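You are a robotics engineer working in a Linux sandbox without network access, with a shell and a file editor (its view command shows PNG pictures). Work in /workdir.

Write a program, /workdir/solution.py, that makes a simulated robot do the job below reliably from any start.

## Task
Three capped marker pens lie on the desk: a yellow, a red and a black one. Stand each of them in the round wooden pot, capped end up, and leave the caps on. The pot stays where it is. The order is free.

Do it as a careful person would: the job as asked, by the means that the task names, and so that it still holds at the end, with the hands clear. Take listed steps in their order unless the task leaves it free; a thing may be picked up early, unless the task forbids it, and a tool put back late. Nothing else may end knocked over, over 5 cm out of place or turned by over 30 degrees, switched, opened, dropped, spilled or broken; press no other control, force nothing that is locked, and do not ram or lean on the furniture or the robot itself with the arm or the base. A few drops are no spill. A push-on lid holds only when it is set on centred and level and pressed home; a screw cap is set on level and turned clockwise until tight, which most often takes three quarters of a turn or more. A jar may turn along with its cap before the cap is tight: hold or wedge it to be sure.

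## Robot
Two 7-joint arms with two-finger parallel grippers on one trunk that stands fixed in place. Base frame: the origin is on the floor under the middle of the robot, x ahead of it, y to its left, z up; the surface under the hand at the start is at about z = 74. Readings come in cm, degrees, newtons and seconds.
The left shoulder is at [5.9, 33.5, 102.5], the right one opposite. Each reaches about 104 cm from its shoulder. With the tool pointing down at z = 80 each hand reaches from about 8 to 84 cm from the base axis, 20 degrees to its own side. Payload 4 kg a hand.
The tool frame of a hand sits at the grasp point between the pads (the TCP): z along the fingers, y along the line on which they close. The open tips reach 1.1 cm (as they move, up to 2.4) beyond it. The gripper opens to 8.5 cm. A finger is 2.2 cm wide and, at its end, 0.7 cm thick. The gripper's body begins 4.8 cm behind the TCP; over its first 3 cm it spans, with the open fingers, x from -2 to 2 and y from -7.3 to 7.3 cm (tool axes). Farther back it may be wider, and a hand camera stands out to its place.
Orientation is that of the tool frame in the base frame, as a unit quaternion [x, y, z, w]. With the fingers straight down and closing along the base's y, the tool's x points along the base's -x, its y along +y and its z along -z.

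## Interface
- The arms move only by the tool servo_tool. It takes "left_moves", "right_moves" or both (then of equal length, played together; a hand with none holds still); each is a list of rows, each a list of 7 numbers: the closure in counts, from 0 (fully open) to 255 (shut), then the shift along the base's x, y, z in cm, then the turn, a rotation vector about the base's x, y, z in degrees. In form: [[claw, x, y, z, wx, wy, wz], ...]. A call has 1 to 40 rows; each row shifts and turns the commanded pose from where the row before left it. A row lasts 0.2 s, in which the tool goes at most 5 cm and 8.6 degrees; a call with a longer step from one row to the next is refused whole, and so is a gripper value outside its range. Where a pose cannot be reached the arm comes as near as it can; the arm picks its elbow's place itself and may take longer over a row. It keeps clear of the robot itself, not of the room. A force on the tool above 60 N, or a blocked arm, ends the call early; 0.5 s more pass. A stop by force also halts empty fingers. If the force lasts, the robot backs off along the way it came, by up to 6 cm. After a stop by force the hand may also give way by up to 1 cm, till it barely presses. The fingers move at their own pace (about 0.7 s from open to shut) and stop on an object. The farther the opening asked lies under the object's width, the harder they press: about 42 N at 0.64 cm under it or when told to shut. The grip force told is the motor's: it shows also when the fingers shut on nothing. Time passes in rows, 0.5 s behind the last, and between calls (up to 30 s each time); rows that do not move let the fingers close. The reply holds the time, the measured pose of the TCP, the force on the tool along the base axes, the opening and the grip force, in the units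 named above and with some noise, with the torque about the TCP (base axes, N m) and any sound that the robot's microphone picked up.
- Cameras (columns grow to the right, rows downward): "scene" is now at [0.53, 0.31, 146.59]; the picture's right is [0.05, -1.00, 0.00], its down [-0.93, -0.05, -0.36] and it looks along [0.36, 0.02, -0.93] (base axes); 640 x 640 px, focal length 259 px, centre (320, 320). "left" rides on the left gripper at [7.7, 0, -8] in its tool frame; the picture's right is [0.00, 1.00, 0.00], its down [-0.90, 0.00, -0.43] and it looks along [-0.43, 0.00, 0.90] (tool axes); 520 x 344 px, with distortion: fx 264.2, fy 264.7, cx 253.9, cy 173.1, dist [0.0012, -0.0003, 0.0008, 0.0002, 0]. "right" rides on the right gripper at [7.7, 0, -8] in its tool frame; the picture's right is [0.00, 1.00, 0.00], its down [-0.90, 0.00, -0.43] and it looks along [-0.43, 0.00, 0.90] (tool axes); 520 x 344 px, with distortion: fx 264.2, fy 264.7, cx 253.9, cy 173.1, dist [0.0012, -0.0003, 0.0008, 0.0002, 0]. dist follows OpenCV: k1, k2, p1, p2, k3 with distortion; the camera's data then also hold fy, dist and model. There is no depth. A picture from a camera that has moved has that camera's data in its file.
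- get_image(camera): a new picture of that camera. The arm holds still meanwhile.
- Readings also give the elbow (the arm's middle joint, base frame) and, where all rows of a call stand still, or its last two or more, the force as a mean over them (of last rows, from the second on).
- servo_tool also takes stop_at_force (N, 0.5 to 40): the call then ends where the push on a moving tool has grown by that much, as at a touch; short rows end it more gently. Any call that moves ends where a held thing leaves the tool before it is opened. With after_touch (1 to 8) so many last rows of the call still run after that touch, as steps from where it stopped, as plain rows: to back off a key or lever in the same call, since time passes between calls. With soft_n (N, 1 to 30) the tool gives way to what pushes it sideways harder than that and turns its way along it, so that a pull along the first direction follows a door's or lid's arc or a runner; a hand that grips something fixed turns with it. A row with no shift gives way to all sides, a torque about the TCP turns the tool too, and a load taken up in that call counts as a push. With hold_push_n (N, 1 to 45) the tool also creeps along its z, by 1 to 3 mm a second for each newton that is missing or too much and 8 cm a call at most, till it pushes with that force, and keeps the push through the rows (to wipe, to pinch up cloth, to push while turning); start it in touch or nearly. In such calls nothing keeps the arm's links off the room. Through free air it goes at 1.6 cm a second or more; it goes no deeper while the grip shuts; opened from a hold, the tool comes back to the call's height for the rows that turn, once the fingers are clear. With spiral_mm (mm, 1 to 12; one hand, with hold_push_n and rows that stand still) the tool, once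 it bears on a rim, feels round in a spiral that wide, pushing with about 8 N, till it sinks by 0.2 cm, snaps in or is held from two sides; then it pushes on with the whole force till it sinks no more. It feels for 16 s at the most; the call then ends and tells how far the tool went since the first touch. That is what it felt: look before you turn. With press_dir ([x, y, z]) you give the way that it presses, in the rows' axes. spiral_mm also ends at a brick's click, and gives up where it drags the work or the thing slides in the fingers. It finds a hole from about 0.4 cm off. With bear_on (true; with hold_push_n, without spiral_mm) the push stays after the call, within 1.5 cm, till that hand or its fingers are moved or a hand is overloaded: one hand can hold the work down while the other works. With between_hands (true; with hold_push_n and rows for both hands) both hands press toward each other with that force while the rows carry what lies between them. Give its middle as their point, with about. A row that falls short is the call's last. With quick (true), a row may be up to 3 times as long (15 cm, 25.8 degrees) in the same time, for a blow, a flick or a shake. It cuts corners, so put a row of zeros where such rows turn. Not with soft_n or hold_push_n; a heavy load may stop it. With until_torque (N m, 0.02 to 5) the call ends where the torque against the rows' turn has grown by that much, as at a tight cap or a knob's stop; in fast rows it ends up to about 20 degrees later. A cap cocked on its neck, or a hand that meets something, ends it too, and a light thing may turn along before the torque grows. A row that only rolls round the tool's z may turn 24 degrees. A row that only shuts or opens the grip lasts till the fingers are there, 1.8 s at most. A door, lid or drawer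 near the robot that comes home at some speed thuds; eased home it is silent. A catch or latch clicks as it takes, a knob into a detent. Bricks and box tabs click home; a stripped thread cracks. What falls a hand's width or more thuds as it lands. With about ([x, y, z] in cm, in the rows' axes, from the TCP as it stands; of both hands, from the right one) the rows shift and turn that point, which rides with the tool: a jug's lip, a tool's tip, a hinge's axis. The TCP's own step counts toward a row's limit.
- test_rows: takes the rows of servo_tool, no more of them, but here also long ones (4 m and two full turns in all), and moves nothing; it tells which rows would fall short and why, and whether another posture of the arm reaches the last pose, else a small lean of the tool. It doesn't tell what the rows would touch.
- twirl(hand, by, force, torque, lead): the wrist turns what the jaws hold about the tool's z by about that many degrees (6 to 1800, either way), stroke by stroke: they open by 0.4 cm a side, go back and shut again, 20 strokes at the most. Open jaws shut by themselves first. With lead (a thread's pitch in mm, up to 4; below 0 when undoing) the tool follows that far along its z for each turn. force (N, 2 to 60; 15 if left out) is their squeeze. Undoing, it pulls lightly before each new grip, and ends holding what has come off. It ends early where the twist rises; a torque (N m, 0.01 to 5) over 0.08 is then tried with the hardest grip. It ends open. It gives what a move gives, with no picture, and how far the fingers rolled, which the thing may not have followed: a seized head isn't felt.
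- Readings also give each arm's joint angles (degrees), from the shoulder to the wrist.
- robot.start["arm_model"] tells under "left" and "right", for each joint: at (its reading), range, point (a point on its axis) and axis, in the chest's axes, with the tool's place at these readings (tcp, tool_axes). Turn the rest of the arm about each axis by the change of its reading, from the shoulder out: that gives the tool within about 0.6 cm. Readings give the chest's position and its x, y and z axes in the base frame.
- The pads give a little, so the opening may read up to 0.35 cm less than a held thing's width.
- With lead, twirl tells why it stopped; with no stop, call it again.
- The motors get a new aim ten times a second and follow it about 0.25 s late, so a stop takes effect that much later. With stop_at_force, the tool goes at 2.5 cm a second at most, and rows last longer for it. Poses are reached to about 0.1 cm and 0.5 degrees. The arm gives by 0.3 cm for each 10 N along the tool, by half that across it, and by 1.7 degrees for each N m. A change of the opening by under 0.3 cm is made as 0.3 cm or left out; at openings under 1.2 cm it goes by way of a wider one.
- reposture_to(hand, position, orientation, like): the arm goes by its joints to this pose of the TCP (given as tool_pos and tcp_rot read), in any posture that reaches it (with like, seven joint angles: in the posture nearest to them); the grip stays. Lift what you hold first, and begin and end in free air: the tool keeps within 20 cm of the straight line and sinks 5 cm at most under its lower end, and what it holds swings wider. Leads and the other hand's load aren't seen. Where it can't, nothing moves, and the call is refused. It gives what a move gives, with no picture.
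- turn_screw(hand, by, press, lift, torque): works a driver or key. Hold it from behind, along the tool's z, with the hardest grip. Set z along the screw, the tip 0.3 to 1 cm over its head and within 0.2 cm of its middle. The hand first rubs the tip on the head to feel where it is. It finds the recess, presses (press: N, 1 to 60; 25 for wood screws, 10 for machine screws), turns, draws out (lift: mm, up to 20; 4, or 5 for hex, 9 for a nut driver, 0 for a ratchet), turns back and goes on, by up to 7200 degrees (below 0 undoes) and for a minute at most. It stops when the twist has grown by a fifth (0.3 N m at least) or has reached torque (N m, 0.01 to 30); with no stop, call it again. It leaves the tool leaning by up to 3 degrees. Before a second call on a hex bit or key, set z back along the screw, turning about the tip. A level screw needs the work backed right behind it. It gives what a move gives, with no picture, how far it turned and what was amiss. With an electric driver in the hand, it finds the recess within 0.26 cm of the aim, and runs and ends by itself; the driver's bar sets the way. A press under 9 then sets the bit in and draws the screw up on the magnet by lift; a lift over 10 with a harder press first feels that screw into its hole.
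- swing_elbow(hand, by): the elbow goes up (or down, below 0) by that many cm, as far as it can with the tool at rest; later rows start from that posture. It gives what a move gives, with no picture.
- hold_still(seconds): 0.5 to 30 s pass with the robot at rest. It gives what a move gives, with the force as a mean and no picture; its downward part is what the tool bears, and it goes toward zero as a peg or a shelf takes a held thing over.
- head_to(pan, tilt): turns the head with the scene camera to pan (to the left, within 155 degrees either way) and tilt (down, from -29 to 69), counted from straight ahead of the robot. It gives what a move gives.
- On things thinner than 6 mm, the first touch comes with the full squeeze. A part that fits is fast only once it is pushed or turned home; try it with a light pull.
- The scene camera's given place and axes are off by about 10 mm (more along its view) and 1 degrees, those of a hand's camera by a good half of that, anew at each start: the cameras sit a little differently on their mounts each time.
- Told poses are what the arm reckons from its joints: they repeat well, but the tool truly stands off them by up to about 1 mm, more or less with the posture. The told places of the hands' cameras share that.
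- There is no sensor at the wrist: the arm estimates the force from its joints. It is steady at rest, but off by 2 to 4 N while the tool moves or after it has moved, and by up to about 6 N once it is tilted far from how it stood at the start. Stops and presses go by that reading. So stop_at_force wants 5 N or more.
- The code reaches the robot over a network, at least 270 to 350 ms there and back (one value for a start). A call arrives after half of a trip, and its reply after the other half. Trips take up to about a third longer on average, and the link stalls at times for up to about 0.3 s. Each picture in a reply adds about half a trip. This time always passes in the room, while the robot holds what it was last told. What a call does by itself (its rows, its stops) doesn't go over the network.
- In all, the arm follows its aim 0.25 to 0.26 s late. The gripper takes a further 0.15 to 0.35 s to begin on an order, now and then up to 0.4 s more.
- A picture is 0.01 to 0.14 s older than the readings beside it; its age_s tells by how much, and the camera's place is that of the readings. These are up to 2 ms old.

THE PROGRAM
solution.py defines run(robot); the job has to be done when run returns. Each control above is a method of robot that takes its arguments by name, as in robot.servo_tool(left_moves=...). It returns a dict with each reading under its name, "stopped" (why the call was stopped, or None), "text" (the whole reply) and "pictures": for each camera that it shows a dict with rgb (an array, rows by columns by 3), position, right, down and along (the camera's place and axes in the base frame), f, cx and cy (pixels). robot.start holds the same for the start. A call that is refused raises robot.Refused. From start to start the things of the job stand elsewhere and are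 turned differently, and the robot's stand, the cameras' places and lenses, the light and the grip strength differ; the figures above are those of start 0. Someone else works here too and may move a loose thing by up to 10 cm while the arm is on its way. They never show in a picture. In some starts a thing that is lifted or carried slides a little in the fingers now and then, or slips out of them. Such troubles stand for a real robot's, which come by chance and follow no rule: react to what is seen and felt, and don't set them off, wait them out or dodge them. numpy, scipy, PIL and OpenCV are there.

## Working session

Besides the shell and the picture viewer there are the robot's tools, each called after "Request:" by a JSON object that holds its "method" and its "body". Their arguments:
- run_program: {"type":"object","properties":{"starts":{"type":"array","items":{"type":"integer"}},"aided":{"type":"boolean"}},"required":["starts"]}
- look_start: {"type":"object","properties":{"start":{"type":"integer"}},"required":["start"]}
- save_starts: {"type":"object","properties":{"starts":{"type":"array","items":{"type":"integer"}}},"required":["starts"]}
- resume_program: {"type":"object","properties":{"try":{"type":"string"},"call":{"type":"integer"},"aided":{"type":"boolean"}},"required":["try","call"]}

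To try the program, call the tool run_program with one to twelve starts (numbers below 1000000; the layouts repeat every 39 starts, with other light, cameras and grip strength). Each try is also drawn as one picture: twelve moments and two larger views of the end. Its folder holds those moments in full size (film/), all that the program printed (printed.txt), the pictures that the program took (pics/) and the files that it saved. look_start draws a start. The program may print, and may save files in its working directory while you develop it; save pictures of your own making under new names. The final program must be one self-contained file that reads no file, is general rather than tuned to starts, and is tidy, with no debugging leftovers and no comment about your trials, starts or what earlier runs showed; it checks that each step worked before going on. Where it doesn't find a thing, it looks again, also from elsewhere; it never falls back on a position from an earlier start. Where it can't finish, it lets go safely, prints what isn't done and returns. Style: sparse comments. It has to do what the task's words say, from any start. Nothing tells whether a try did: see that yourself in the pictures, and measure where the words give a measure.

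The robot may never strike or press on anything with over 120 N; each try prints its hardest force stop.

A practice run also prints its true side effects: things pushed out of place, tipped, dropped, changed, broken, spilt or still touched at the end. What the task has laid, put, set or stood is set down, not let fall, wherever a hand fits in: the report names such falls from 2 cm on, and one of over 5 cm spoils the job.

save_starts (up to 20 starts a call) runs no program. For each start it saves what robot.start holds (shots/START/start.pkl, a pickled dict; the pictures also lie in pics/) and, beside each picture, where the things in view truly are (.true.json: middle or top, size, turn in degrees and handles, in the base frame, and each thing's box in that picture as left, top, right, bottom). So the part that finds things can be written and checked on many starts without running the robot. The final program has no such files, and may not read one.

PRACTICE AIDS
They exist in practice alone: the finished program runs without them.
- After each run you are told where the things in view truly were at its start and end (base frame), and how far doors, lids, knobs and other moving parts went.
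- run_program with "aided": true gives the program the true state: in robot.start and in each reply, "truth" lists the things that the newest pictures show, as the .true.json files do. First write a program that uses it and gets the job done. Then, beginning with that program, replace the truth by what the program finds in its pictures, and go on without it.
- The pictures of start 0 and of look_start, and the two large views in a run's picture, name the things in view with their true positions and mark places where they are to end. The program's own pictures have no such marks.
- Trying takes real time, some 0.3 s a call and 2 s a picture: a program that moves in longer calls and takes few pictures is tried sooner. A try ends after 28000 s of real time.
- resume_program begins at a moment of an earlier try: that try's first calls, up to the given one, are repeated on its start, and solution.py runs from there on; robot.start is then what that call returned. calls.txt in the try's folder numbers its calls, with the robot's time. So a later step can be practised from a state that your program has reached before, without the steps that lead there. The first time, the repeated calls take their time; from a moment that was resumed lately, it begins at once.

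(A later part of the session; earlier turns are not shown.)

```bash
cd /workdir && cat src/d_view.py src/e_find.py
```

```text
class View:
    """A picture with its camera; `mount` is the camera's shift and turn from where it is said to be."""

    def __init__(self, picture, camera):
        self.camera = camera
        self.rgb = np.ascontiguousarray(picture["rgb"], dtype=np.uint8)
        self.focal = np.array([picture["f"], picture.get("fy", picture["f"])], float)
        self.centre = np.array([picture["cx"], picture["cy"]], float) - PIXEL_OFFSET
        if picture.get("dist") is not None:
            matrix = np.array([[self.focal[0], 0, self.centre[0]], [0, self.focal[1], self.centre[1]], [0, 0, 1]])
            self.rgb = cv2.undistort(self.rgb, matrix, np.array(picture["dist"], float))
        self.told_pos = np.array(picture["position"], float)
        self.told_rot = Rotation.from_matrix(np.c_[picture["right"], picture["down"], picture["along"]]).as_matrix()
        self.clear = np.ones(self.rgb.shape[:2], np.uint8)
        self.compared = False
        self.place(np.zeros(6))

    def place(self, mount):
        self.pos = self.told_pos + self.told_rot @ mount[:3]
        self.rot = self.told_rot @ turn(mount[3:])

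    def project(self, points):
        local = (points - self.pos) @ self.rot
        return self.centre + self.focal * local[..., :2] / np.maximum(local[..., 2:], 1e-3)

    def rays(self, pixels):
        flat = (np.asarray(pixels, float) - self.centre) / self.focal
        return unit(np.concatenate([flat, np.ones_like(flat[..., :1])], axis=-1) @ self.rot.T)

    def on_level(self, pixels, z):
        rays = self.rays(pixels)
        return self.pos + rays * ((z - self.pos[2]) / rays[..., 2:])

    def sample(self, image, points, interpolation=cv2.INTER_LINEAR):
        """An image of this view, read at a 2-D array of points in space."""
        pixels = np.clip(self.project(points), -9, 9999).astype(np.float32)
        return cv2.remap(image, pixels, None, interpolation)

    def sees(self, points):
        return self.sample(self.clear, points, cv2.INTER_NEAREST) > 0

    def hide(self, margin):
        """Mark the parts of the picture that the robot itself covers."""
        self.clear = np.zeros(self.rgb.shape[:2], np.uint8)
        self.clear[2:-2, 2:-2] = 1
        ring = np.linspace(0, 2 * np.pi, 12, endpoint=False)
        for *centre, radius in self.body + [0, 0, 0, margin]:
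            line = centre - self.pos
            if line @ self.rot[:, 2] > radius + 1.0:
                across = unit(np.cross(line, self.rot[:, 0]))
                rim = np.outer(np.cos(ring), across) + np.outer(np.sin(ring), np.cross(unit(line), across))
                cv2.fillConvexPoly(self.clear, self.project(centre + rim * radius * 1.15).astype(np.int32), 0)

    @cached_property
    def features(self):
        grey = cv2.cvtColor(self.rgb, cv2.COLOR_RGB2GRAY)
        points, looks = cv2.SIFT_create(contrastThreshold=0.015).detectAndCompute(grey, self.clear)
        return np.array([point.pt for point in points]) - 0.25, np.sqrt(looks / looks.sum(axis=1, keepdims=True))

    @cached_property
    def tones(self):
        """For each pixel, from 0 to 1, how much it looks like each pen and like wood; and its brightness next to wood."""
        red, green, blue = np.moveaxis(cv2.GaussianBlur(self.rgb.astype(np.float32), (0, 0), 0.5), 2, 0)
        hue = (green - blue) / np.maximum(red - blue, 8)
        vivid = (red - np.minimum(green, blue)) / (red + 8)
        typical = (hue > 0.25) & (hue < 0.62) & (vivid > 0.45) & (red > 90)
        wood_hue, wood_light = (np.median(hue[typical]), np.median(red[typical])) if typical.any() else (0.4, 190.0)
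        hue, light = hue - float(wood_hue), red / float(wood_light)
        return {"yellow": ramp(hue, 0.14, 0.26) * ramp(vivid, 0.42, 0.56) * ramp(light, 0.3, 0.45),
                "red": ramp(hue + float(wood_hue), 0.22, 0.1) * ramp(vivid, 0.42, 0.56) * ramp(light, 0.25, 0.4),
                "black": ramp(light, 0.62, 0.42) * ramp(vivid, 0.72, 0.55),
                "wood": ramp(np.abs(hue), 0.26, 0.18) * ramp(vivid + 0.2 * np.minimum(light, 1), 0.62, 0.72),
                "light": light, "shade": np.log(green + 12), "warmth": np.log((red + 4) / (blue + 4))}


def meet(pos_a, rays_a, pos_b, rays_b):
    """Where two bundles of rays come closest, and the angle in radians by which they miss."""
    cos = (rays_a * rays_b).sum(axis=-1)
    base = pos_b - pos_a
    on_a, on_b = (rays_a * base).sum(axis=-1), (rays_b * base).sum(axis=-1)
    spread = np.maximum(1 - cos ** 2, 1e-6)
    far_a, far_b = (on_a - cos * on_b) / spread, (cos * on_a - on_b) / spread
    miss = (np.cross(rays_a, rays_b) * base).sum(axis=-1) / np.sqrt(spread)
    middle = (pos_a + far_a[..., None] * rays_a + pos_b + far_b[..., None] * rays_b) / 2
    return middle, miss / np.maximum(np.hypot(far_a, far_b), 1.0)


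def matches(one, other):
    """Pixels of two views that seem to show the same spots on or over the desk."""
    pairs = cv2.BFMatcher().knnMatch(one.features[1], other.features[1], k=2)
    index = np.array([(a.queryIdx, a.trainIdx) for a, b in pairs if a.distance < 0.8 * b.distance], int).reshape(-1, 2)
    here, there = one.features[0][index[:, 0]], other.features[0][index[:, 1]]
    spots, miss = meet(one.pos, one.rays(here), other.pos, other.rays(there))
    fair = (np.abs(miss) < 0.05) & (spots[:, 2] > DESK - 6) & (spots[:, 2] < DESK + 24)
    return one, here[fair], other, there[fair]


def calibrate(views, known, slack):
    """The mount of one camera at which its views agree with each other and with views that are placed already."""
    pairs = [matches(view, other) for i, view in enumerate(views) for other in views[:i] + known]

    def misses(mount):
        for view in views:
            view.place(mount)
        angles = [meet(a.pos, a.rays(here), b.pos, b.rays(there))[1] for a, here, b, there in pairs]
        return np.r_[np.concatenate(angles) * 260, mount / slack * 0.3]

    mount = np.zeros(6)
    for scale in (3.0, 1.0, 0.5):
        mount = least_squares(misses, mount, loss="cauchy", f_scale=scale).x
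    if (np.abs(misses(mount)) < 1).sum() < 40:
        raise Trouble(f"the {views[0].camera} camera sees too little to be calibrated")
    return mount


FINE = 0.25


def radii(reach, cell=FINE):
    span = np.arange(-int(reach / cell) - 1, int(reach / cell) + 2) * cell
    return np.hypot(*np.meshgrid(span, span))


def spread(image, mask):
    """The mean of an image under a mask, at every place."""
    return cv2.filter2D(np.float32(image), -1, np.float32(mask / mask.sum()), borderType=cv2.BORDER_CONSTANT)


def blend(layers, seen):
    return (np.array(layers) * seen).sum(axis=0) / np.maximum(np.sum(seen, axis=0), 1)


def peak(score):
    return np.unravel_index(np.argmax(score), score.shape)


def desk_plane(z, cell=FINE):
    return level_grid(GRID[0, 0], GRID[-1, -1] + CELL, cell, z)


def spot_pot(views):
    """Where the pot is: the one round patch of wood whose grain crosses the desk's."""
    plane = desk_plane(DESK + 5.5)
    grain = []
    for view in views:
        shade = cv2.GaussianBlur(view.sample(view.tones["shade"], plane), (0, 0), 0.8)
        wood = cv2.erode(view.sample(view.tones["wood"], plane), np.ones((5, 5)))
        grain.append(ramp(np.abs(np.gradient(shade, axis=1)), 0.015, 0.06) * wood)
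    grain = ramp(spread(blend(grain, [view.sees(plane) for view in views]), radii(1) <= 1), 0.1, 0.45)
    score = spread(grain, radii(6.5) <= 6.5) - 0.5 * spread(grain, np.abs(radii(10) - 9) <= 1)
    return fit_pot(views, plane[peak(score)]) if score.max() > 0.4 else None


def fit_pot(views, guess):
    """The middle of the pot's mouth, a dark disc in a lighter ring."""
    plane = level_grid(guess - 11, guess + 11, 0.1, POT_TOP - 2)
    seen = [view.sees(plane) for view in views]
    light = blend([np.minimum(view.sample(view.tones["light"], plane), 0.8) for view in views], seen)
    wood = blend([view.sample(view.tones["wood"], plane) for view in views], seen)
    pens = blend([view.sample(view.tones["red"] + view.tones["yellow"], plane) for view in views], seen)
    radius = radii(5.2, 0.1)
    ring, throat = (radius > 4.0) & (radius < 5.2), (radius > 1.5) & (radius < 3.6)
    score = spread(light * wood + pens * 0.5, ring) - spread(light * (1 - pens) + pens * 0.5, throat)
    score[np.linalg.norm((plane - guess)[..., :2], axis=-1) > 5] = -1
    return np.r_[plane[peak(score)][:2], DESK] if score.max() > 0.1 else None


def pot_unmoved(before, now, pot):
    """Whether a later picture from the same place still shows the pot's grain where it was, as far as it shows it."""
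    plane = level_grid(pot - 6, pot + 6, FINE, DESK + 5.5)
    seen = before.sees(plane) & now.sees(plane) & (np.linalg.norm((plane - pot)[..., :2], axis=-1) < 5.8)
    details = []
    for view in (before, now):
        shade = view.sample(view.tones["shade"], plane)
        details.append(cv2.GaussianBlur(shade, (0, 0), 1.0) - cv2.GaussianBlur(shade, (0, 0), 4.0))
        seen &= cv2.erode(view.sample(view.tones["wood"], plane), np.ones((3, 3))) > 0.5
    if (before.sees(plane) & now.sees(plane)).mean() < 0.25:
        return True
    return seen.sum() > 100 and np.corrcoef(details[0][seen], details[1][seen])[0, 1] > 0.45


def behind_pot(pot, eye, points):
    hidden = np.zeros(points.shape[:-1], bool)
    if pot is not None:
        for z, radius in ((DESK + 2.5, POT_BELLY), (DESK + 6.0, POT_BELLY), (POT_TOP - 0.5, POT_RIM)):
            share = (z - points[..., 2:]) / (eye[2] - points[..., 2:] + 1e-6)
            crossing = points + share * (eye - points)
            hidden |= (np.abs(share[..., 0] - 0.5) < 0.5) & (np.linalg.norm((crossing - pot)[..., :2], axis=-1) < radius)
    return hidden


class Backdrop:
    """How the desk looks without the pens, so that the black one can be told from dark things under it."""
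    cell = 0.125

    def __init__(self, views, world):
        plane = desk_plane(DESK + 0.25, self.cell)
        seen = [view.sees(plane) & ~behind_pot(world.pot, view.pos, plane) for view in views]
        for pen in world.lying.values():
            seen &= pen.distance(plane) > 0.6
        self.layers = {"known": np.any(seen, axis=0), "bare": world.lookup(world.inside, plane) > 0.5}
        for tone in ("shade", "warmth"):
            stack = np.where(seen, [view.sample(view.tones[tone], plane) for view in views], np.nan)
            stack -= np.nanmedian(stack - np.nanmedian(stack, axis=0), axis=(1, 2), keepdims=True)
            self.layers[tone] = np.nan_to_num(np.nanmedian(stack, axis=0))

    def apply(self, view):
        """Off the bare desk, leave only that as black in a view which has turned lighter or greyer."""
        rows, columns = view.clear.shape
        spots = view.on_level(np.stack(np.meshgrid(np.arange(columns), np.arange(rows)), axis=-1), DESK + 0.25)
        index = np.float32(np.clip((spots - GRID[0, 0])[..., 1::-1] / self.cell, -9, 9999))
        before = {name: cv2.remap(np.float32(layer), index, None, cv2.INTER_LINEAR) for name, layer in self.layers.items()}
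        known, change = (before["known"] > 0.99) & (view.clear > 0), {}
        if view.compared or not known.any():
            return
        for tone in ("shade", "warmth"):
            rise = cv2.GaussianBlur(view.tones[tone] - before[tone], (0, 0), 1.0)
            rise = np.where(known, rise - np.median(rise[known]), 0)
            change[tone] = rise - (cv2.medianBlur(np.uint8(np.clip(rise * 100 + 128, 0, 255)), 61) / 100 - 1.28)
        new = np.float32(ramp(np.maximum(change["shade"], -0.7 * change["warmth"]), 0.06, 0.16))
        new = cv2.morphologyEx(new, cv2.MORPH_OPEN, np.ones((3, 3)))
        view.tones["black"] = view.tones["black"] * np.maximum(new, np.maximum(before["bare"], ~known))
        view.compared = True


def strips(view, tone, pens, along, across):
    """A tone of the view, read along and across each of some pens, and the points of their axes where it was read."""
    tails, axes = (np.array([getattr(pen, name) for pen in pens])[:, None] for name in ("tail", "axis"))
    cos = np.abs((unit(tails + axes * PEN_LENGTH - view.pos) * axes).sum(axis=-1))
    end_face = CAP_RADIUS * cos / np.sqrt(1.05 - cos ** 2)
    spine = tails + (along + end_face * (along > PEN_LENGTH))[..., None] * axes
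    points = spine[:, :, None] + across[:, None] * unit(np.cross(axes, spine - view.pos))[:, :, None]
    return view.sample(view.tones[tone], points.reshape(len(pens), -1, 3)).reshape(points.shape[:-1]), spine


def likeness(views, pens, pot=None, start=0.0):
    """For each of some guesses at one pen, from -1 to 1, how well the views show it there, from `start` to its cap."""
    along = np.r_[-0.8, -0.4, np.linspace(start + 0.2, PEN_LENGTH - 0.2, 16), PEN_LENGTH + 0.4, PEN_LENGTH + 0.8]
    within = (along > 0) & (along < PEN_LENGTH)
    weights = np.where(within, 1.0, 1.5) * ((along > 0) | (start == 0))
    total, count = 0.0, 0.0
    for view in views:
        tone, spine = strips(view, pens[0].colour, pens, along, np.array([-1.3, -0.95, -0.5, 0.0, 0.5, 0.95, 1.3]))
        core, flanks = tone[..., 2:5].mean(axis=-1), tone[..., [0, 1, 5, 6]].mean(axis=-1)
        seen = view.sees(spine) & ~behind_pot(pot, view.pos, spine)
        total += (np.where(within, core - flanks, -core) * weights * seen).sum(axis=1)
        count += (seen & within).sum(axis=1)
    return total / np.maximum(count, 9)


def spot_pens(views, colour, world, near=None):
    """(score, pen) for the bars of a colour that lie on the desk, best first; either end may be the cap."""
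    plane = desk_plane(PEN_Z) if near is None else level_grid(near - 20, near + 20, FINE, PEN_Z)
    seen = [view.sees(plane) & ~behind_pot(world.pot, view.pos, plane) for view in views]
    tone, wood = (blend([view.sample(view.tones[name], plane) for view in views], seen) for name in (colour, "wood"))
    x, y = np.meshgrid(*[np.arange(-9, 9.01, FINE)] * 2, indexing="ij")
    angles, scores = np.arange(0, 180, 4), []
    for cos, sin, _ in map(heading, angles):
        along, across = np.abs(x * cos + y * sin), y * cos - x * sin
        core, ends = (along < 6.8) & (np.abs(across) < 0.45), (np.abs(along - 8.2) < 0.7) & (np.abs(across) < 0.45)
        flanks = [(along < 6.8) & (np.abs(across - side) < 0.4) for side in (-1.5, 1.5)]
        score = spread(tone, core) - 0.5 * spread(tone, ends) - np.maximum(*(spread(tone, flank) for flank in flanks))
        if colour == "black" and not views[0].compared:
            score *= 0.3 + 0.7 * spread(wood, flanks[0] | flanks[1])
        scores.append(score)
    angles, score, found = angles[np.argmax(scores, axis=0)], np.max(scores, axis=0), []
    while score.max() > 0.1 and len(found) < 3:
        index = peak(score)
        pen = lying(colour, plane[index], angles[index])
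        if world.has_room_for(pen):
            found.append((score[index], pen))
        score[pen.distance(plane) < 3] = 0
    return found


def settle(views, pen, pot):
    """The place near a guess where a lying pen matches the views best, and how well."""
    steps = np.stack(np.meshgrid(*[np.linspace(-1, 1, 5)] * 3), axis=-1).reshape(-1, 3)
    for reach in (0.8, 0.4, 0.2, 0.1):
        side, angle = np.cross(UP, pen.axis), bearing(pen.axis)
        pens = [lying(pen.colour, pen.middle + a * pen.axis + b * side / 2, angle + 4 * c) for a, b, c in steps * reach]
        scores = likeness(views, pens, pot)
        a, b, c = np.average(steps, axis=0, weights=np.exp((scores - scores.max()) / 0.01)) * reach
        pen = lying(pen.colour, pen.middle + a * pen.axis + b * side / 2, angle + 4 * c)
    return pen, likeness(views, [pen], pot)[0]


def cap_step(view, pen, pot):
    """The step that both edges of a pen show where its cap should begin, less the one they show at the other end."""
    near, across = np.linspace(0.4, 1.6, 13), np.arange(0.3, 1.2, 0.04)
    along = np.r_[PEN_LENGTH - CAP_LENGTH + near, PEN_LENGTH - CAP_LENGTH - near, CAP_LENGTH - near, CAP_LENGTH + near]
    edges = []
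    for side in (-1, 1):
        tone, spine = strips(view, pen.colour, [pen], along, side * across)
        edges.append(np.minimum.accumulate(np.maximum(tone[0], across < 0.4), axis=1).sum(axis=1) * 0.04)
    widths = np.reshape(edges, (2, 2, 2, -1)).mean(axis=-1)
    step = widths[..., 0] - widths[..., 1]
    step = np.maximum(step.sum(axis=0) - np.maximum(np.abs(step[0] - step[1]) - 0.08, 0), 0)
    step *= (view.sees(spine) & ~behind_pot(pot, view.pos, spine)).reshape(2, -1).all(axis=1)
    if pen.colour == "black":
        step *= strips(view, "wood", [pen], along, np.array([-1.4, 1.4]))[0].reshape(2, -1).mean(axis=1) > 0.75
    return step[0] - step[1]


def measure_pen(view, guess, world, reach):
    """A lying pen as a close view shows it, within reach of a guess; None if it is not there."""
    for score, pen in spot_pens([view], guess.colour, world, near=guess.middle):
        if score < 0.35 or np.linalg.norm(pen.middle - guess.middle) > reach:
            continue
        pen, score = settle([view], pen, world.pot)
        if score > (0.4 if pen.colour == "black" and view.compared else 0.55):
            if pen.axis @ guess.axis < 0:
                pen = pen.reversed()
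            step = cap_step(view, pen, world.pot)
            return replace(pen.reversed() if step < -0.07 else pen, cap_seen=abs(step) > 0.07)
    return None


def spot_potted(views, colour, pot):
    """The pen of a colour whose upper end stands out of the pot in two of the views, or None."""
    tops = [top for top in level_grid((-6.4, -6.4), (6.5, 6.5), 0.32, 0).reshape(-1, 3) if np.linalg.norm(top) < 6.5]
    pens = []
    for top, share in product(tops, (0.22, -0.4)):
        lean = top * (1 - share) / PEN_LENGTH
        pens.append(Pen(colour, np.r_[(pot + top * share)[:2], POT_FLOOR + 0.2], lean + UP * np.sqrt(1 - lean @ lean)))
    each = np.sort([likeness([view], pens, start=PEN_LENGTH - CAP_LENGTH) for view in views], axis=0)
    scores = 0.4 * each[-1] + 0.6 * each[-2]
    return pens[np.argmax(scores)] if scores.max() > 0.58 else None


def spot_held(close, far, held, pos, rot, pot):
    """The pen in the tool frame, moved if the hand's camera shows clearly that it has slid or tipped in the fingers."""
    pinch = held.at(CAP_HOLD)
    guesses = [held]
    for tip, slide in product(np.arange(-40, 41, 2.0), np.arange(-1, 2.1, 0.5)):
        axis = turn([0, tip, 0]) @ held.axis
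        guesses.append(Pen(held.colour, pinch - axis * (CAP_HOLD + slide), axis))
    pens = [guess.from_frame(pos, rot) for guess in guesses]
    scores = likeness([close], pens)
    if scores.max() < max(0.7, scores[0] + 0.2):
        return held
    scores += likeness([far], pens, pot) - [0.03 * guess.apart(held) for guess in guesses]
    return guesses[np.argmax(scores)]


def map_clutter(views, pot):
    """A bound on the height of what stands on the desk, and where the desk is bare.

    Space is free where some view looks through it at bare wood or at a pattern that lies flat.
    """
    plane = desk_plane(DESK + 0.25)
    seen = np.array([view.sees(plane) & ~behind_pot(pot, view.pos, plane) for view in views])
    wood = seen & [view.sample(view.tones["wood"], plane) > 0.5 for view in views]
    glare = ~wood & [view.sample(view.tones["light"], plane) > 0.85 for view in views]
    under_pot = np.linalg.norm((plane - pot)[..., :2], axis=-1) < POT_BELLY + 1
    bare = under_pot | (wood.sum(axis=0) >= np.maximum(0.55 * (seen & ~glare).sum(axis=0), 1))
    labels = ndimage.label(ndimage.binary_opening(bare, radii(0.5) <= 0.5))[0]
    bare = labels == np.argmax(np.bincount(labels[labels > 0], minlength=1))
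    bare = cv2.morphologyEx(np.uint8(bare), cv2.MORPH_CLOSE, np.uint8(radii(1.3) <= 1.3)) > 0
    front = np.argmax(bare.mean(axis=1) > 0.3)

    shades = [cv2.GaussianBlur(view.sample(view.tones["shade"], plane), (0, 0), 1.0) for view in views]
    details = [shade - cv2.GaussianBlur(shade, (0, 0), 3.0) for shade in shades]
    power = [cv2.GaussianBlur(detail ** 2, (0, 0), 4.0) + 2e-4 for detail in details]
    agreed = np.zeros((len(views), *bare.shape), int)
    for i, j in combinations(range(len(views)), 2):
        shared = cv2.GaussianBlur(details[i] * details[j], (0, 0), 4.0) / np.sqrt(power[i] * power[j])
        agreed[[i, j]] += (shared > 0.8) & seen[i] & seen[j]

    height = np.full(GRID.shape[:2], TALLEST)
    for view, wooden, votes in zip(views, wood, agreed):
        free = wooden & bare
        free[:front + 2] = True
        free = cv2.morphologyEx(np.uint8(free), cv2.MORPH_CLOSE, np.uint8(radii(0.5) <= 0.5))
        free |= cv2.erode(free | (votes >= 2), np.uint8(radii(1.5) <= 1.5))
        for level in np.arange(0, TALLEST, CELL):
            hit = view.pos + (GRID - view.pos) * (view.pos[2] - DESK) / (view.pos[2] - DESK - level)
            index = np.float32((hit - GRID[0, 0])[..., 1::-1] / FINE)
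            height[(cv2.remap(free, index, None, cv2.INTER_NEAREST) > 0) & (height > level)] = level
    height[:front // 2 + 2] = height[under_pot[::2, ::2]] = 0
    slim = ndimage.grey_opening(height, footprint=radii(1.3, CELL) <= 1.3)
    height[(slim == 0) & (height <= 3)] = 0
    overhang = ndimage.grey_dilation(np.minimum(height, 4.0), footprint=radii(1.0, CELL) <= 1.0)
    return np.maximum(height, overhang), bare[::2, ::2]
```

```bash
cd /workdir && cat src/f_plan.py src/g_move.py
```

```text
FINGER_TIP, FINGER_HALF = 2.35, 1.1
APPROACH_GAP, NARROW_GAP, RELEASE_GAP = 3.2, 2.3, 3.0
CAP_HOLD, CAP_GAP = 11.8, 1.44
SLANTS = (55, 62, 48, 68)
HOVER, HIGH_HOVER, LEEWAY = 5.0, 16.0, 1.5
LEAN, FOOT_OUT = 8.0, 1.1


@dataclass
class Grip:
    arm: "Arm"
    hold: float
    slant: float
    flip: bool = False
    gap: float = APPROACH_GAP
    cost: float = 0.0

    def key(self, pen):
        return pen.colour, self.arm.side, self.hold, self.slant, self.flip

    def pose(self, pen, world):
        """The tool pose that pinches a lying pen `hold` from its tail, the fingers at `slant` to its length.

        The hand leans over the cap end, or over the tail if flipped, with its camera on top.
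        """
        sin, cos = np.sin(np.radians(self.slant)), np.cos(np.radians(self.slant))
        sense = -1 if self.flip else 1
        z, x = -cos * sense * pen.axis - sin * UP, -sin * sense * pen.axis + cos * UP
        rot = np.c_[x, np.cross(z, x), z]
        beside = pen.at(self.hold) + np.outer([-2.2, -1.3, 1.3, 2.2], rot[:, 1])
        lowest = 0.15 if world.lookup(world.inside, beside).min() > 0.3 else 0.33
        depth = CAP_RADIUS - lowest
        back = depth * cos / sin
        ahead = min(depth * sin / max(cos, 1e-6), 2 * FINGER_HALF / sin - back)
        corner = pen.at(self.hold + sense * (ahead - back) / 2)
        corner[2] = DESK + lowest
        return corner - FINGER_TIP * z + FINGER_HALF * x, rot


@dataclass
class Stand:
    """How a pen goes into the pot: the bearing of the fingers and the side that the pen leans to."""
    toward: float
    side: float
    cost: float = 0.0

    def pose(self, held, pot):
        back = unit(np.array([0.0, 0.0, -1.0]) + held.axis * held.axis[2])
        in_tool = np.c_[held.axis, back, np.cross(held.axis, back)]
        behind = -heading(self.toward)
        rot = turn(heading(self.side + 90) * LEAN) @ np.c_[UP, behind, np.cross(UP, behind)] @ in_tool.T
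        foot = np.array([pot[0], pot[1], POT_FLOOR + 0.1]) + heading(self.side) * FOOT_OUT
        return foot - rot @ held.tail, rot


def by_cost(plans, limit=np.inf):
    return sorted((plan for plan in plans if plan.cost < limit), key=lambda plan: plan.cost)


def tightness(gap, wanted):
    return (max(0.0, wanted - gap) / 0.6) ** 2


def reach_cost(arm, poses):
    """The cost of the best posture at the worst of the poses; infinite where one is out of reach."""
    if any(np.linalg.norm(pos - 20 * rot[:, 2] - arm.other.rest[0]) < 22 for pos, rot in poses):
        return np.inf
    options = [arm.kin.postures(pos, rot) for pos, rot in poses]
    return max(option[0][0] if option else np.inf for option in options)


def grip_cost(world, grip, pen, least):
    pos, rot = grip.pose(pen, world)
    spheres = carried(hand_spheres(grip.gap), pos, rot)
    gap = min(world.clearance(spheres[4:], pen.colour), world.clearance(spheres[:4], pen.colour) + 0.7)
    if gap < least:
        return np.inf
    return (tightness(gap, 1.8) + reach_cost(grip.arm, [(pos, rot), (pos + UP * HIGH_HOVER, rot)])
            + grip.arm.reluctance + 3 * world.failures[grip.key(pen)])


def entry_height(world):
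    """How far a pen is raised from the pot's floor to pass over the rim and the other pens."""
    return max([POT_TOP] + [pen.at(PEN_LENGTH)[2] for pen in world.potted.values()]) + 2.5 - POT_FLOOR


def plan_stands(world, arm, held):
    """Ways to stand the held pen in the pot, best first."""
    hand = hand_spheres(RELEASE_GAP)
    others = list(world.potted.values())
    best = {}
    for toward, offset in product(arm.kin.outward * -np.arange(15, 136, 15), np.arange(-120, 121, 20)):
        stand = Stand(toward, toward + offset)
        pos, rot = stand.pose(held, world.pot)
        gap = min(world.clearance(carried(hand[4:], pos, rot), held.colour),
                  world.clearance(carried(hand[:4], pos, rot), held.colour, pot=False))
        shaft = held.from_frame(pos, rot).at(np.linspace(1, PEN_LENGTH, 8))
        crowding = sum(tightness(pen.distance(shaft).min() - BODY_RADIUS, 0.3) for pen in others)
        stand.cost = tightness(gap, 1.2) + crowding + (0 if others else (offset / 40) ** 2)
        stand.cost += ((abs(toward) - 80) / 40) ** 2
        stand.cost += 2 * world.failures[held.colour, toward, stand.side]
        best[toward] = by_cost([stand, best.get(toward, stand)])[0]
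    for stand in best.values():
        pos, rot = stand.pose(held, world.pot)
        stand.cost += reach_cost(arm, [(pos, rot), (pos + UP * entry_height(world), rot)])
    return by_cost(best.values(), 30)


def plan_turn(world, arm, stand):
    """A place to slide the held pen to, and poses, best first, to turn it upright to from there.

    Both are chosen so that the pen stays low, over bare desk and away from its edge.
    """
    pos, rot = stand.pose(arm.held, world.pot)
    (here, axes), joints = arm.pose, arm.reading("joint angles")
    postures = np.linspace(joints, arm.kin.postures(pos, rot, joints)[0][1], 13)
    shapes = np.array([carried(arm.shape(), 0, arm.kin.forward(posture)[1]) for posture in postures])

    def swept(spheres, starts, ends):
        way = np.linspace(starts, ends, len(shapes), axis=-2)
        return spheres + (way @ np.eye(3, 4))[..., None, :]

    starts = here + np.array(list(product(range(-6, 13, 3), range(-12, 13, 3), (1.0, 3.0))))
    gaps = world.clearance(swept(shapes[0], here, starts), arm.held.colour)
    starts = starts[gaps.min(axis=1) > min(1.0, gaps[0, 0] - 0.3), None]
    drifts = np.array(list(product((0, 5), (-10, -5, 0, 6, 14), (1.5, 5, 13))))
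    ends = starts * [1, 1, 0] + drifts + UP * pos[2]
    turning = swept(shapes, starts, ends)
    gaps = world.clearance(turning[:, :, 1:], arm.held.colour).min(axis=-1)
    pens = turning[..., -PEN_SPHERES:, :3]
    edge = pens[..., 0].min(axis=-1) - world.front
    costs = ((starts - here) ** 2 @ [1, 1, 10] / 12 ** 2 + drifts ** 2 @ [1, 1, 0] / 16 ** 2 + drifts[:, 2] / 3
             + (np.maximum(0, np.linspace(11, 15, len(shapes)) - edge) ** 2).mean(axis=-1) / 3 ** 2
             + 3 * (world.lookup(world.inside, pens[:, :, 0]) < 2).mean(axis=-1) + (np.maximum(0, 2.3 - gaps) / 0.4) ** 2)
    for i in np.argsort(costs.min(axis=1)):
        options = [(end, rot) for end in ends[i, np.argsort(costs[i])]]
        if reach_cost(arm, [(starts[i, 0], axes), options[0]]) < 6:
            return starts[i, 0], options
    raise NoWay(f"the {arm.side} hand has no room to turn the pen")


def stand_costs(world, arms, colour):
    """For each arm and slant, the cost of standing a pen that is held like that."""
    sample = lying(colour, world.pot, 0)
    costs = {}
    for arm, slant in product(arms, SLANTS):
        held = sample.in_frame(*Grip(arm, CAP_HOLD, slant).pose(sample, world))
        stands = plan_stands(world, arm, held)
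        if stands:
            costs[arm, slant] = stands[0].cost + ((slant - SLANTS[0]) / 12) ** 2
    return costs


def plan_cap_grips(world, pen, standing, least=0.7):
    """Slanted grips on the cap, from which the pen can go straight into the pot, best first."""
    grips = [Grip(arm, CAP_HOLD, slant, cost=cost) for (arm, slant), cost in standing.items()]
    for grip in grips:
        grip.cost += grip_cost(world, grip, pen, least)
    return by_cost(grips)


def plan_body_grips(world, pen, arms, least=-0.3):
    """Grips that serve to shift a pen on the desk, best first."""
    grips = [Grip(*choice) for choice in product(arms, (7, 4.5, 9, 2, 12, 1, 13), (90, 72, 55, 42), (False, True),
                                                 (APPROACH_GAP, NARROW_GAP))]
    for grip in grips:
        grip.cost = ((grip.hold - 7) / 3) ** 2 + ((90 - grip.slant) / 35) ** 2 + 4 * (APPROACH_GAP - grip.gap)
        grip.cost += grip_cost(world, grip, pen, least)
    return by_cost(grips)


def clear_places(world, pen, arm):
    """(cost, pen) for places near a pen where it can lie on bare desk with room to take it by its cap, best first."""
    offsets = level_grid((-20, -20), (20.1, 20.1), 2.0, 0.0).reshape(-1, 3)
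    moves = np.c_[offsets, np.zeros(len(offsets))][:, None]
    places = []
    for spin in range(-180, 180, 15):
        turned = lying(pen.colour, pen.middle, bearing(pen.axis) + spin)
        body = turned.spheres() + moves
        hand = carried(hand_spheres(APPROACH_GAP), *Grip(arm, CAP_HOLD, SLANTS[0]).pose(turned, world)) + moves
        gap = np.minimum(world.clearance(body, pen.colour), world.clearance(hand, pen.colour))
        edge = body[..., 0].min(axis=1) - world.front
        fine = (gap > 1.2) & (edge > 4) & (world.lookup(world.inside, body[..., :3]).min(axis=1) > 2.2)
        swing = world.from_pot(turned.at(CAP_HOLD) + offsets)
        cost = ((offsets ** 2).sum(axis=1) / 12 ** 2 + (spin / 70) ** 2 + (np.maximum(0, 3 - gap) / 1.2) ** 2
                + (np.maximum(0, 10 - edge) / 4) ** 2 + np.minimum((np.maximum(0, 17 - swing) / 4) ** 2, 1.5))
        places += [(cost[i], Pen(pen.colour, turned.tail + offsets[i], turned.axis)) for i in np.flatnonzero(fine)]
    return sorted(places, key=lambda entry: entry[0])


def plan_shift(world, pen, arms, standing):
    """(cost, grip, place) for moving a pen to where it can then be taken by its cap."""
    grips = plan_body_grips(world, pen, arms)
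    best = (np.inf, None, None)
    for cost, place in clear_places(world, pen, arms[0])[:400] if grips else []:
        if cost + grips[0].cost + min(standing.values(), default=0) > best[0]:
            break
        for then in plan_cap_grips(world, place, standing, least=1.2)[:1]:
            for grip in grips[:8]:
                total = cost + then.cost + grip.cost
                if total < best[0]:
                    total += shift_cost(world, grip, pen, place)
                    best = min(best, (total, grip, place), key=lambda entry: entry[0])
    return best


def shift_cost(world, grip, pen, place):
    """The cost of carrying a pen just above the desk to a place; infinite where that cannot be done."""
    spin, way = wrap(bearing(place.axis) - bearing(pen.axis)), place.middle - pen.middle
    steps = [lying(pen.colour, pen.middle + share * way, bearing(pen.axis) + share * spin)
             for share in np.linspace(0, 1, 13)]
    poses = [grip.pose(step, world) for step in steps]
    hand = hand_spheres(grip.gap)
    swept = np.array([np.vstack([carried(hand, *pose), step.spheres()]) for pose, step in zip(poses, steps)])
    gaps = world.clearance(swept + np.r_[UP, 0], pen.colour)
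    if gaps.min() < min(1.0, gaps[0] - 0.1):
        return np.inf
    joints, worst = None, 0.0
    for pos, rot in poses[::3]:
        options = grip.arm.kin.postures(pos, rot, joints)
        if not options or joints is not None and np.abs(options[0][1] - joints).max() > 90:
            return np.inf
        worst, joints = max(worst, options[0][0]), options[0][1]
    return worst + tightness(gaps[-1], 2.0)


class Link:
    """The robot's controls, with the latest readings kept."""

    def __init__(self, robot):
        self.robot = robot
        self.state = dict(robot.start)

    def call(self, name, **arguments):
        try:
            reply = getattr(self.robot, name)(**arguments)
        except self.robot.Refused as error:
            raise Refusal(str(error)) from error
        self.state.update(reply)
        return reply


class Arm:
    """One arm's moves, each of them checked."""

    def __init__(self, link, world, side, reluctance):
        self.link, self.world, self.side, self.reluctance = link, world, side, reluctance
        self.kin = Kinematics(link.state, side)
        self.rest = np.array([38.0, self.kin.outward * 42, DESK + 35]), attitude(0, self.kin.outward * 20)
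        self.gap_asked = OPEN_GAP
        self.other = None
        self.held = None

    def reading(self, name):
        return np.array(self.link.state[f"{self.side}_{name}"], float)

    @property
    def pose(self):
        return self.reading("tool_pos"), Rotation.from_quat(self.reading("tcp_rot")).as_matrix()

    @property
    def holding(self):
        return 0.95 < self.reading("finger_gap") < 1.9 and self.reading("grip_force") > 8

    def shape(self):
        hand = hand_spheres(max(float(self.reading("finger_gap")), 1.6))
        return hand if self.held is None else np.vstack([hand, self.held.spheres()])

    def body(self):
        shoulder, elbow, wrist = self.kin.forward(self.reading("joint angles"))[2][1::2]
        links = np.vstack([np.linspace(shoulder, elbow, 9), np.linspace(elbow, wrist, 7)])
        hand = carried(hand_spheres(float(self.reading("finger_gap"))), *self.pose)
        return np.vstack([hand, np.c_[links, np.full(len(links), 5.5)]])

    def rows(self, steps):
        claw = int(np.clip(round((OPEN_GAP - self.gap_asked) / GAP_PER_COUNT), 0, 255))
        return {f"{self.side}_moves": [[claw, *map(float, step)] for step in steps]}

    def fingers(self, gap):
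        if gap != self.gap_asked:
            self.gap_asked = gap
            self.link.call("servo_tool", **self.rows(np.zeros((1, 6))))

    def check_load(self):
        if self.held is not None and not self.holding:
            pen, self.held = self.held.from_frame(*self.pose), None
            self.world.lose(pen)
            raise Trouble(f"the {pen.colour} pen slipped out of the fingers")

    def check_arrival(self, stopped, pos):
        self.check_load()
        if stopped or np.linalg.norm(self.pose[0] - pos) > 1.0:
            raise Trouble(f"the {self.side} arm fell short: {stopped or 'out of reach'}")

    def line(self, pos, rot=None, step=2.0):
        start, axes = self.pose
        move = np.r_[pos - start, turn_between(axes, axes if rot is None else rot)]
        count = int(np.clip(np.ceil(max(np.linalg.norm(move[:3]) / step, np.linalg.norm(move[3:]) / 6)), 1, 40))
        return [move / count] * count

    def reaches(self, steps):
        return "fall short" not in self.link.call("test_rows", **self.rows(steps))["text"]

    def glide(self, pos, rot=None, step=2.0, feel=None):
        """Go in a straight line. With `feel` (N) the move ends at a touch; tells whether it did."""
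        guard = {"stop_at_force": feel} if feel else {}
        stopped = self.link.call("servo_tool", **self.rows(self.line(pos, rot, step)), **guard)["stopped"]
        if stopped and feel:
            self.check_load()
            return True
        self.check_arrival(stopped, pos)
        return False

    def lower(self, pos, rot, step, feel, expected=-np.inf):
        """Go down to a pose or a touch, and tell whether it touched; above `expected`, a touch has to repeat."""
        level = np.inf
        while self.glide(pos, rot, step, feel):
            if self.pose[0][2] > level - 0.2 or self.pose[0][2] < expected:
                return True
            level = self.pose[0][2]
        return False

    def gaps(self, start, end):
        """The clearance along the way from one posture to another."""
        shape, count = self.shape(), int(np.abs(end - start).max() / 2.5) + 3
        swept = np.array([carried(shape, *self.kin.forward(joints)[:2]) for joints in np.linspace(start, end, count)])
        gap = self.world.clearance(swept, self.held and self.held.colour)
        gap = np.minimum(gap, (swept[..., 2] - swept[..., 3]).min(axis=1) - DESK)
        other = carried(self.other.shape(), *self.other.pose)
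        apart = np.linalg.norm(swept[:, :, None, :3] - other[:, :3], axis=-1) - swept[:, :, None, 3] - other[:, 3]
        gap = np.minimum(gap, apart.min(axis=(1, 2)) - 2)
        if self.held is not None:
            gap = np.minimum(gap, swept[:, -PEN_SPHERES // 2, 0] - self.world.front - 4)
        return gap

    def passes(self, start, end, wanted=LEEWAY):
        """Whether the tool goes fairly straight from one posture to another, and clear of everything."""
        path = np.array([self.kin.forward(joints)[0] for joints in np.linspace(start, end, 7)])
        bow = np.linalg.norm(path - np.linspace(path[0], path[-1], 7), axis=1).max()
        return bow < 8 and path[:, 2].min() > path[[0, -1], 2].min() - 3 and self.gaps(start, end).min() >= wanted

    def route(self, start, end):
        """Postures that lead clear of everything from `start` to `end`, over the lowest way that serves."""
        direct = self.gaps(start, end)
        wanted = min(LEEWAY, direct[0] - 0.2, direct[-1] - 0.2)
        if self.passes(start, end, wanted):
            return [start, end]
        postures = np.linspace(start, end, 7)
        poses = [self.kin.forward(joints)[:2] for joints in postures]
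        line = np.linspace(poses[0][0], poses[-1][0], 7)
        hanging = np.array([0.0 if self.held is None else max(0.0, -rot[2] @ self.held.tail) for _, rot in poses])
        for level in (line[:, 2] - hanging)[[0, -1]].max() + np.array([0.0, 2.0, 4.0, 8.0, 14.0, 22.0]):
            raised = [self.kin.refine(joints, np.r_[pos[:2], level + drop], rot)
                      for joints, pos, drop, (_, rot) in zip(postures, line, hanging, poses)]
            stops = [start, *(joints for joints in raised if joints is not None and self.kin.room(joints) > 3), end]
            way = [0]
            while way[-1] is not None and way[-1] < len(stops) - 1:
                onward = range(len(stops) - 1, way[-1], -1)
                way.append(next((i for i in onward if self.passes(stops[way[-1]], stops[i], wanted)), None))
            if way[-1] is not None:
                return [stops[i] for i in way]
        return None

    def swing(self, start, end):
        """Go by the joints to a posture; tells whether the robot would."""
        pos, rot = self.kin.forward(end)[:2]
        try:
            reply = self.link.call("reposture_to", hand=self.side, position=pos.tolist(), like=end.tolist(),
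                                   orientation=Rotation.from_matrix(rot).as_quat().tolist())
        except Refusal:
            return False
        self.check_arrival(reply["stopped"], pos)
        return True

    def steer(self, start, end):
        """Lead the tool along the way that it takes between two postures; tells whether that is in reach."""
        for count in (5, 10, 15, 20, 25, 30, 35, 40):
            poses = [self.pose] + [self.kin.forward(joints)[:2] for joints in np.linspace(start, end, count + 1)[1:]]
            steps = np.array([np.r_[b[0] - a[0], turn_between(a[1], b[1])] for a, b in zip(poses, poses[1:])])
            longest = np.linalg.norm(steps.reshape(-1, 2, 3), axis=2).max(axis=0)
            if (longest < (2.0, 6.0)).all():
                break
        if (longest > (4.5, 8.4)).any() or not self.reaches(steps):
            return False
        self.check_arrival(self.link.call("servo_tool", **self.rows(steps))["stopped"], poses[-1][0])
        return True

    def travel(self, pos, rot):
        """Go through free air to a pose, in a posture that leaves the joints some room."""
        means = (self.swing, self.steer) if self.held is None else (self.steer, self.swing)
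        for choice in range(4):
            start = self.reading("joint angles")
            options = self.kin.postures(pos, rot, start)
            end = self.kin.refine(options[choice][1], pos, rot) if choice < len(options) else None
            way = None if end is None else self.route(start, end)
            if way and all(any(go(a, b) for go in means) for a, b in zip(way, way[1:])):
                return
        raise NoWay(f"the {self.side} arm finds no clear way")

    def travel_to_any(self, poses):
        for pos, rot in poses[:5]:
            try:
                return self.travel(pos, rot)
            except NoWay:
                continue
        raise NoWay(f"the {self.side} arm finds no clear way")

    def rise(self, height):
        pos = self.pose[0]
        if pos[2] < height:
            self.glide(np.r_[pos[:2], height])

    def park(self):
        if np.linalg.norm(self.pose[0] - self.rest[0]) > 1:
            self.travel(*self.rest)
```

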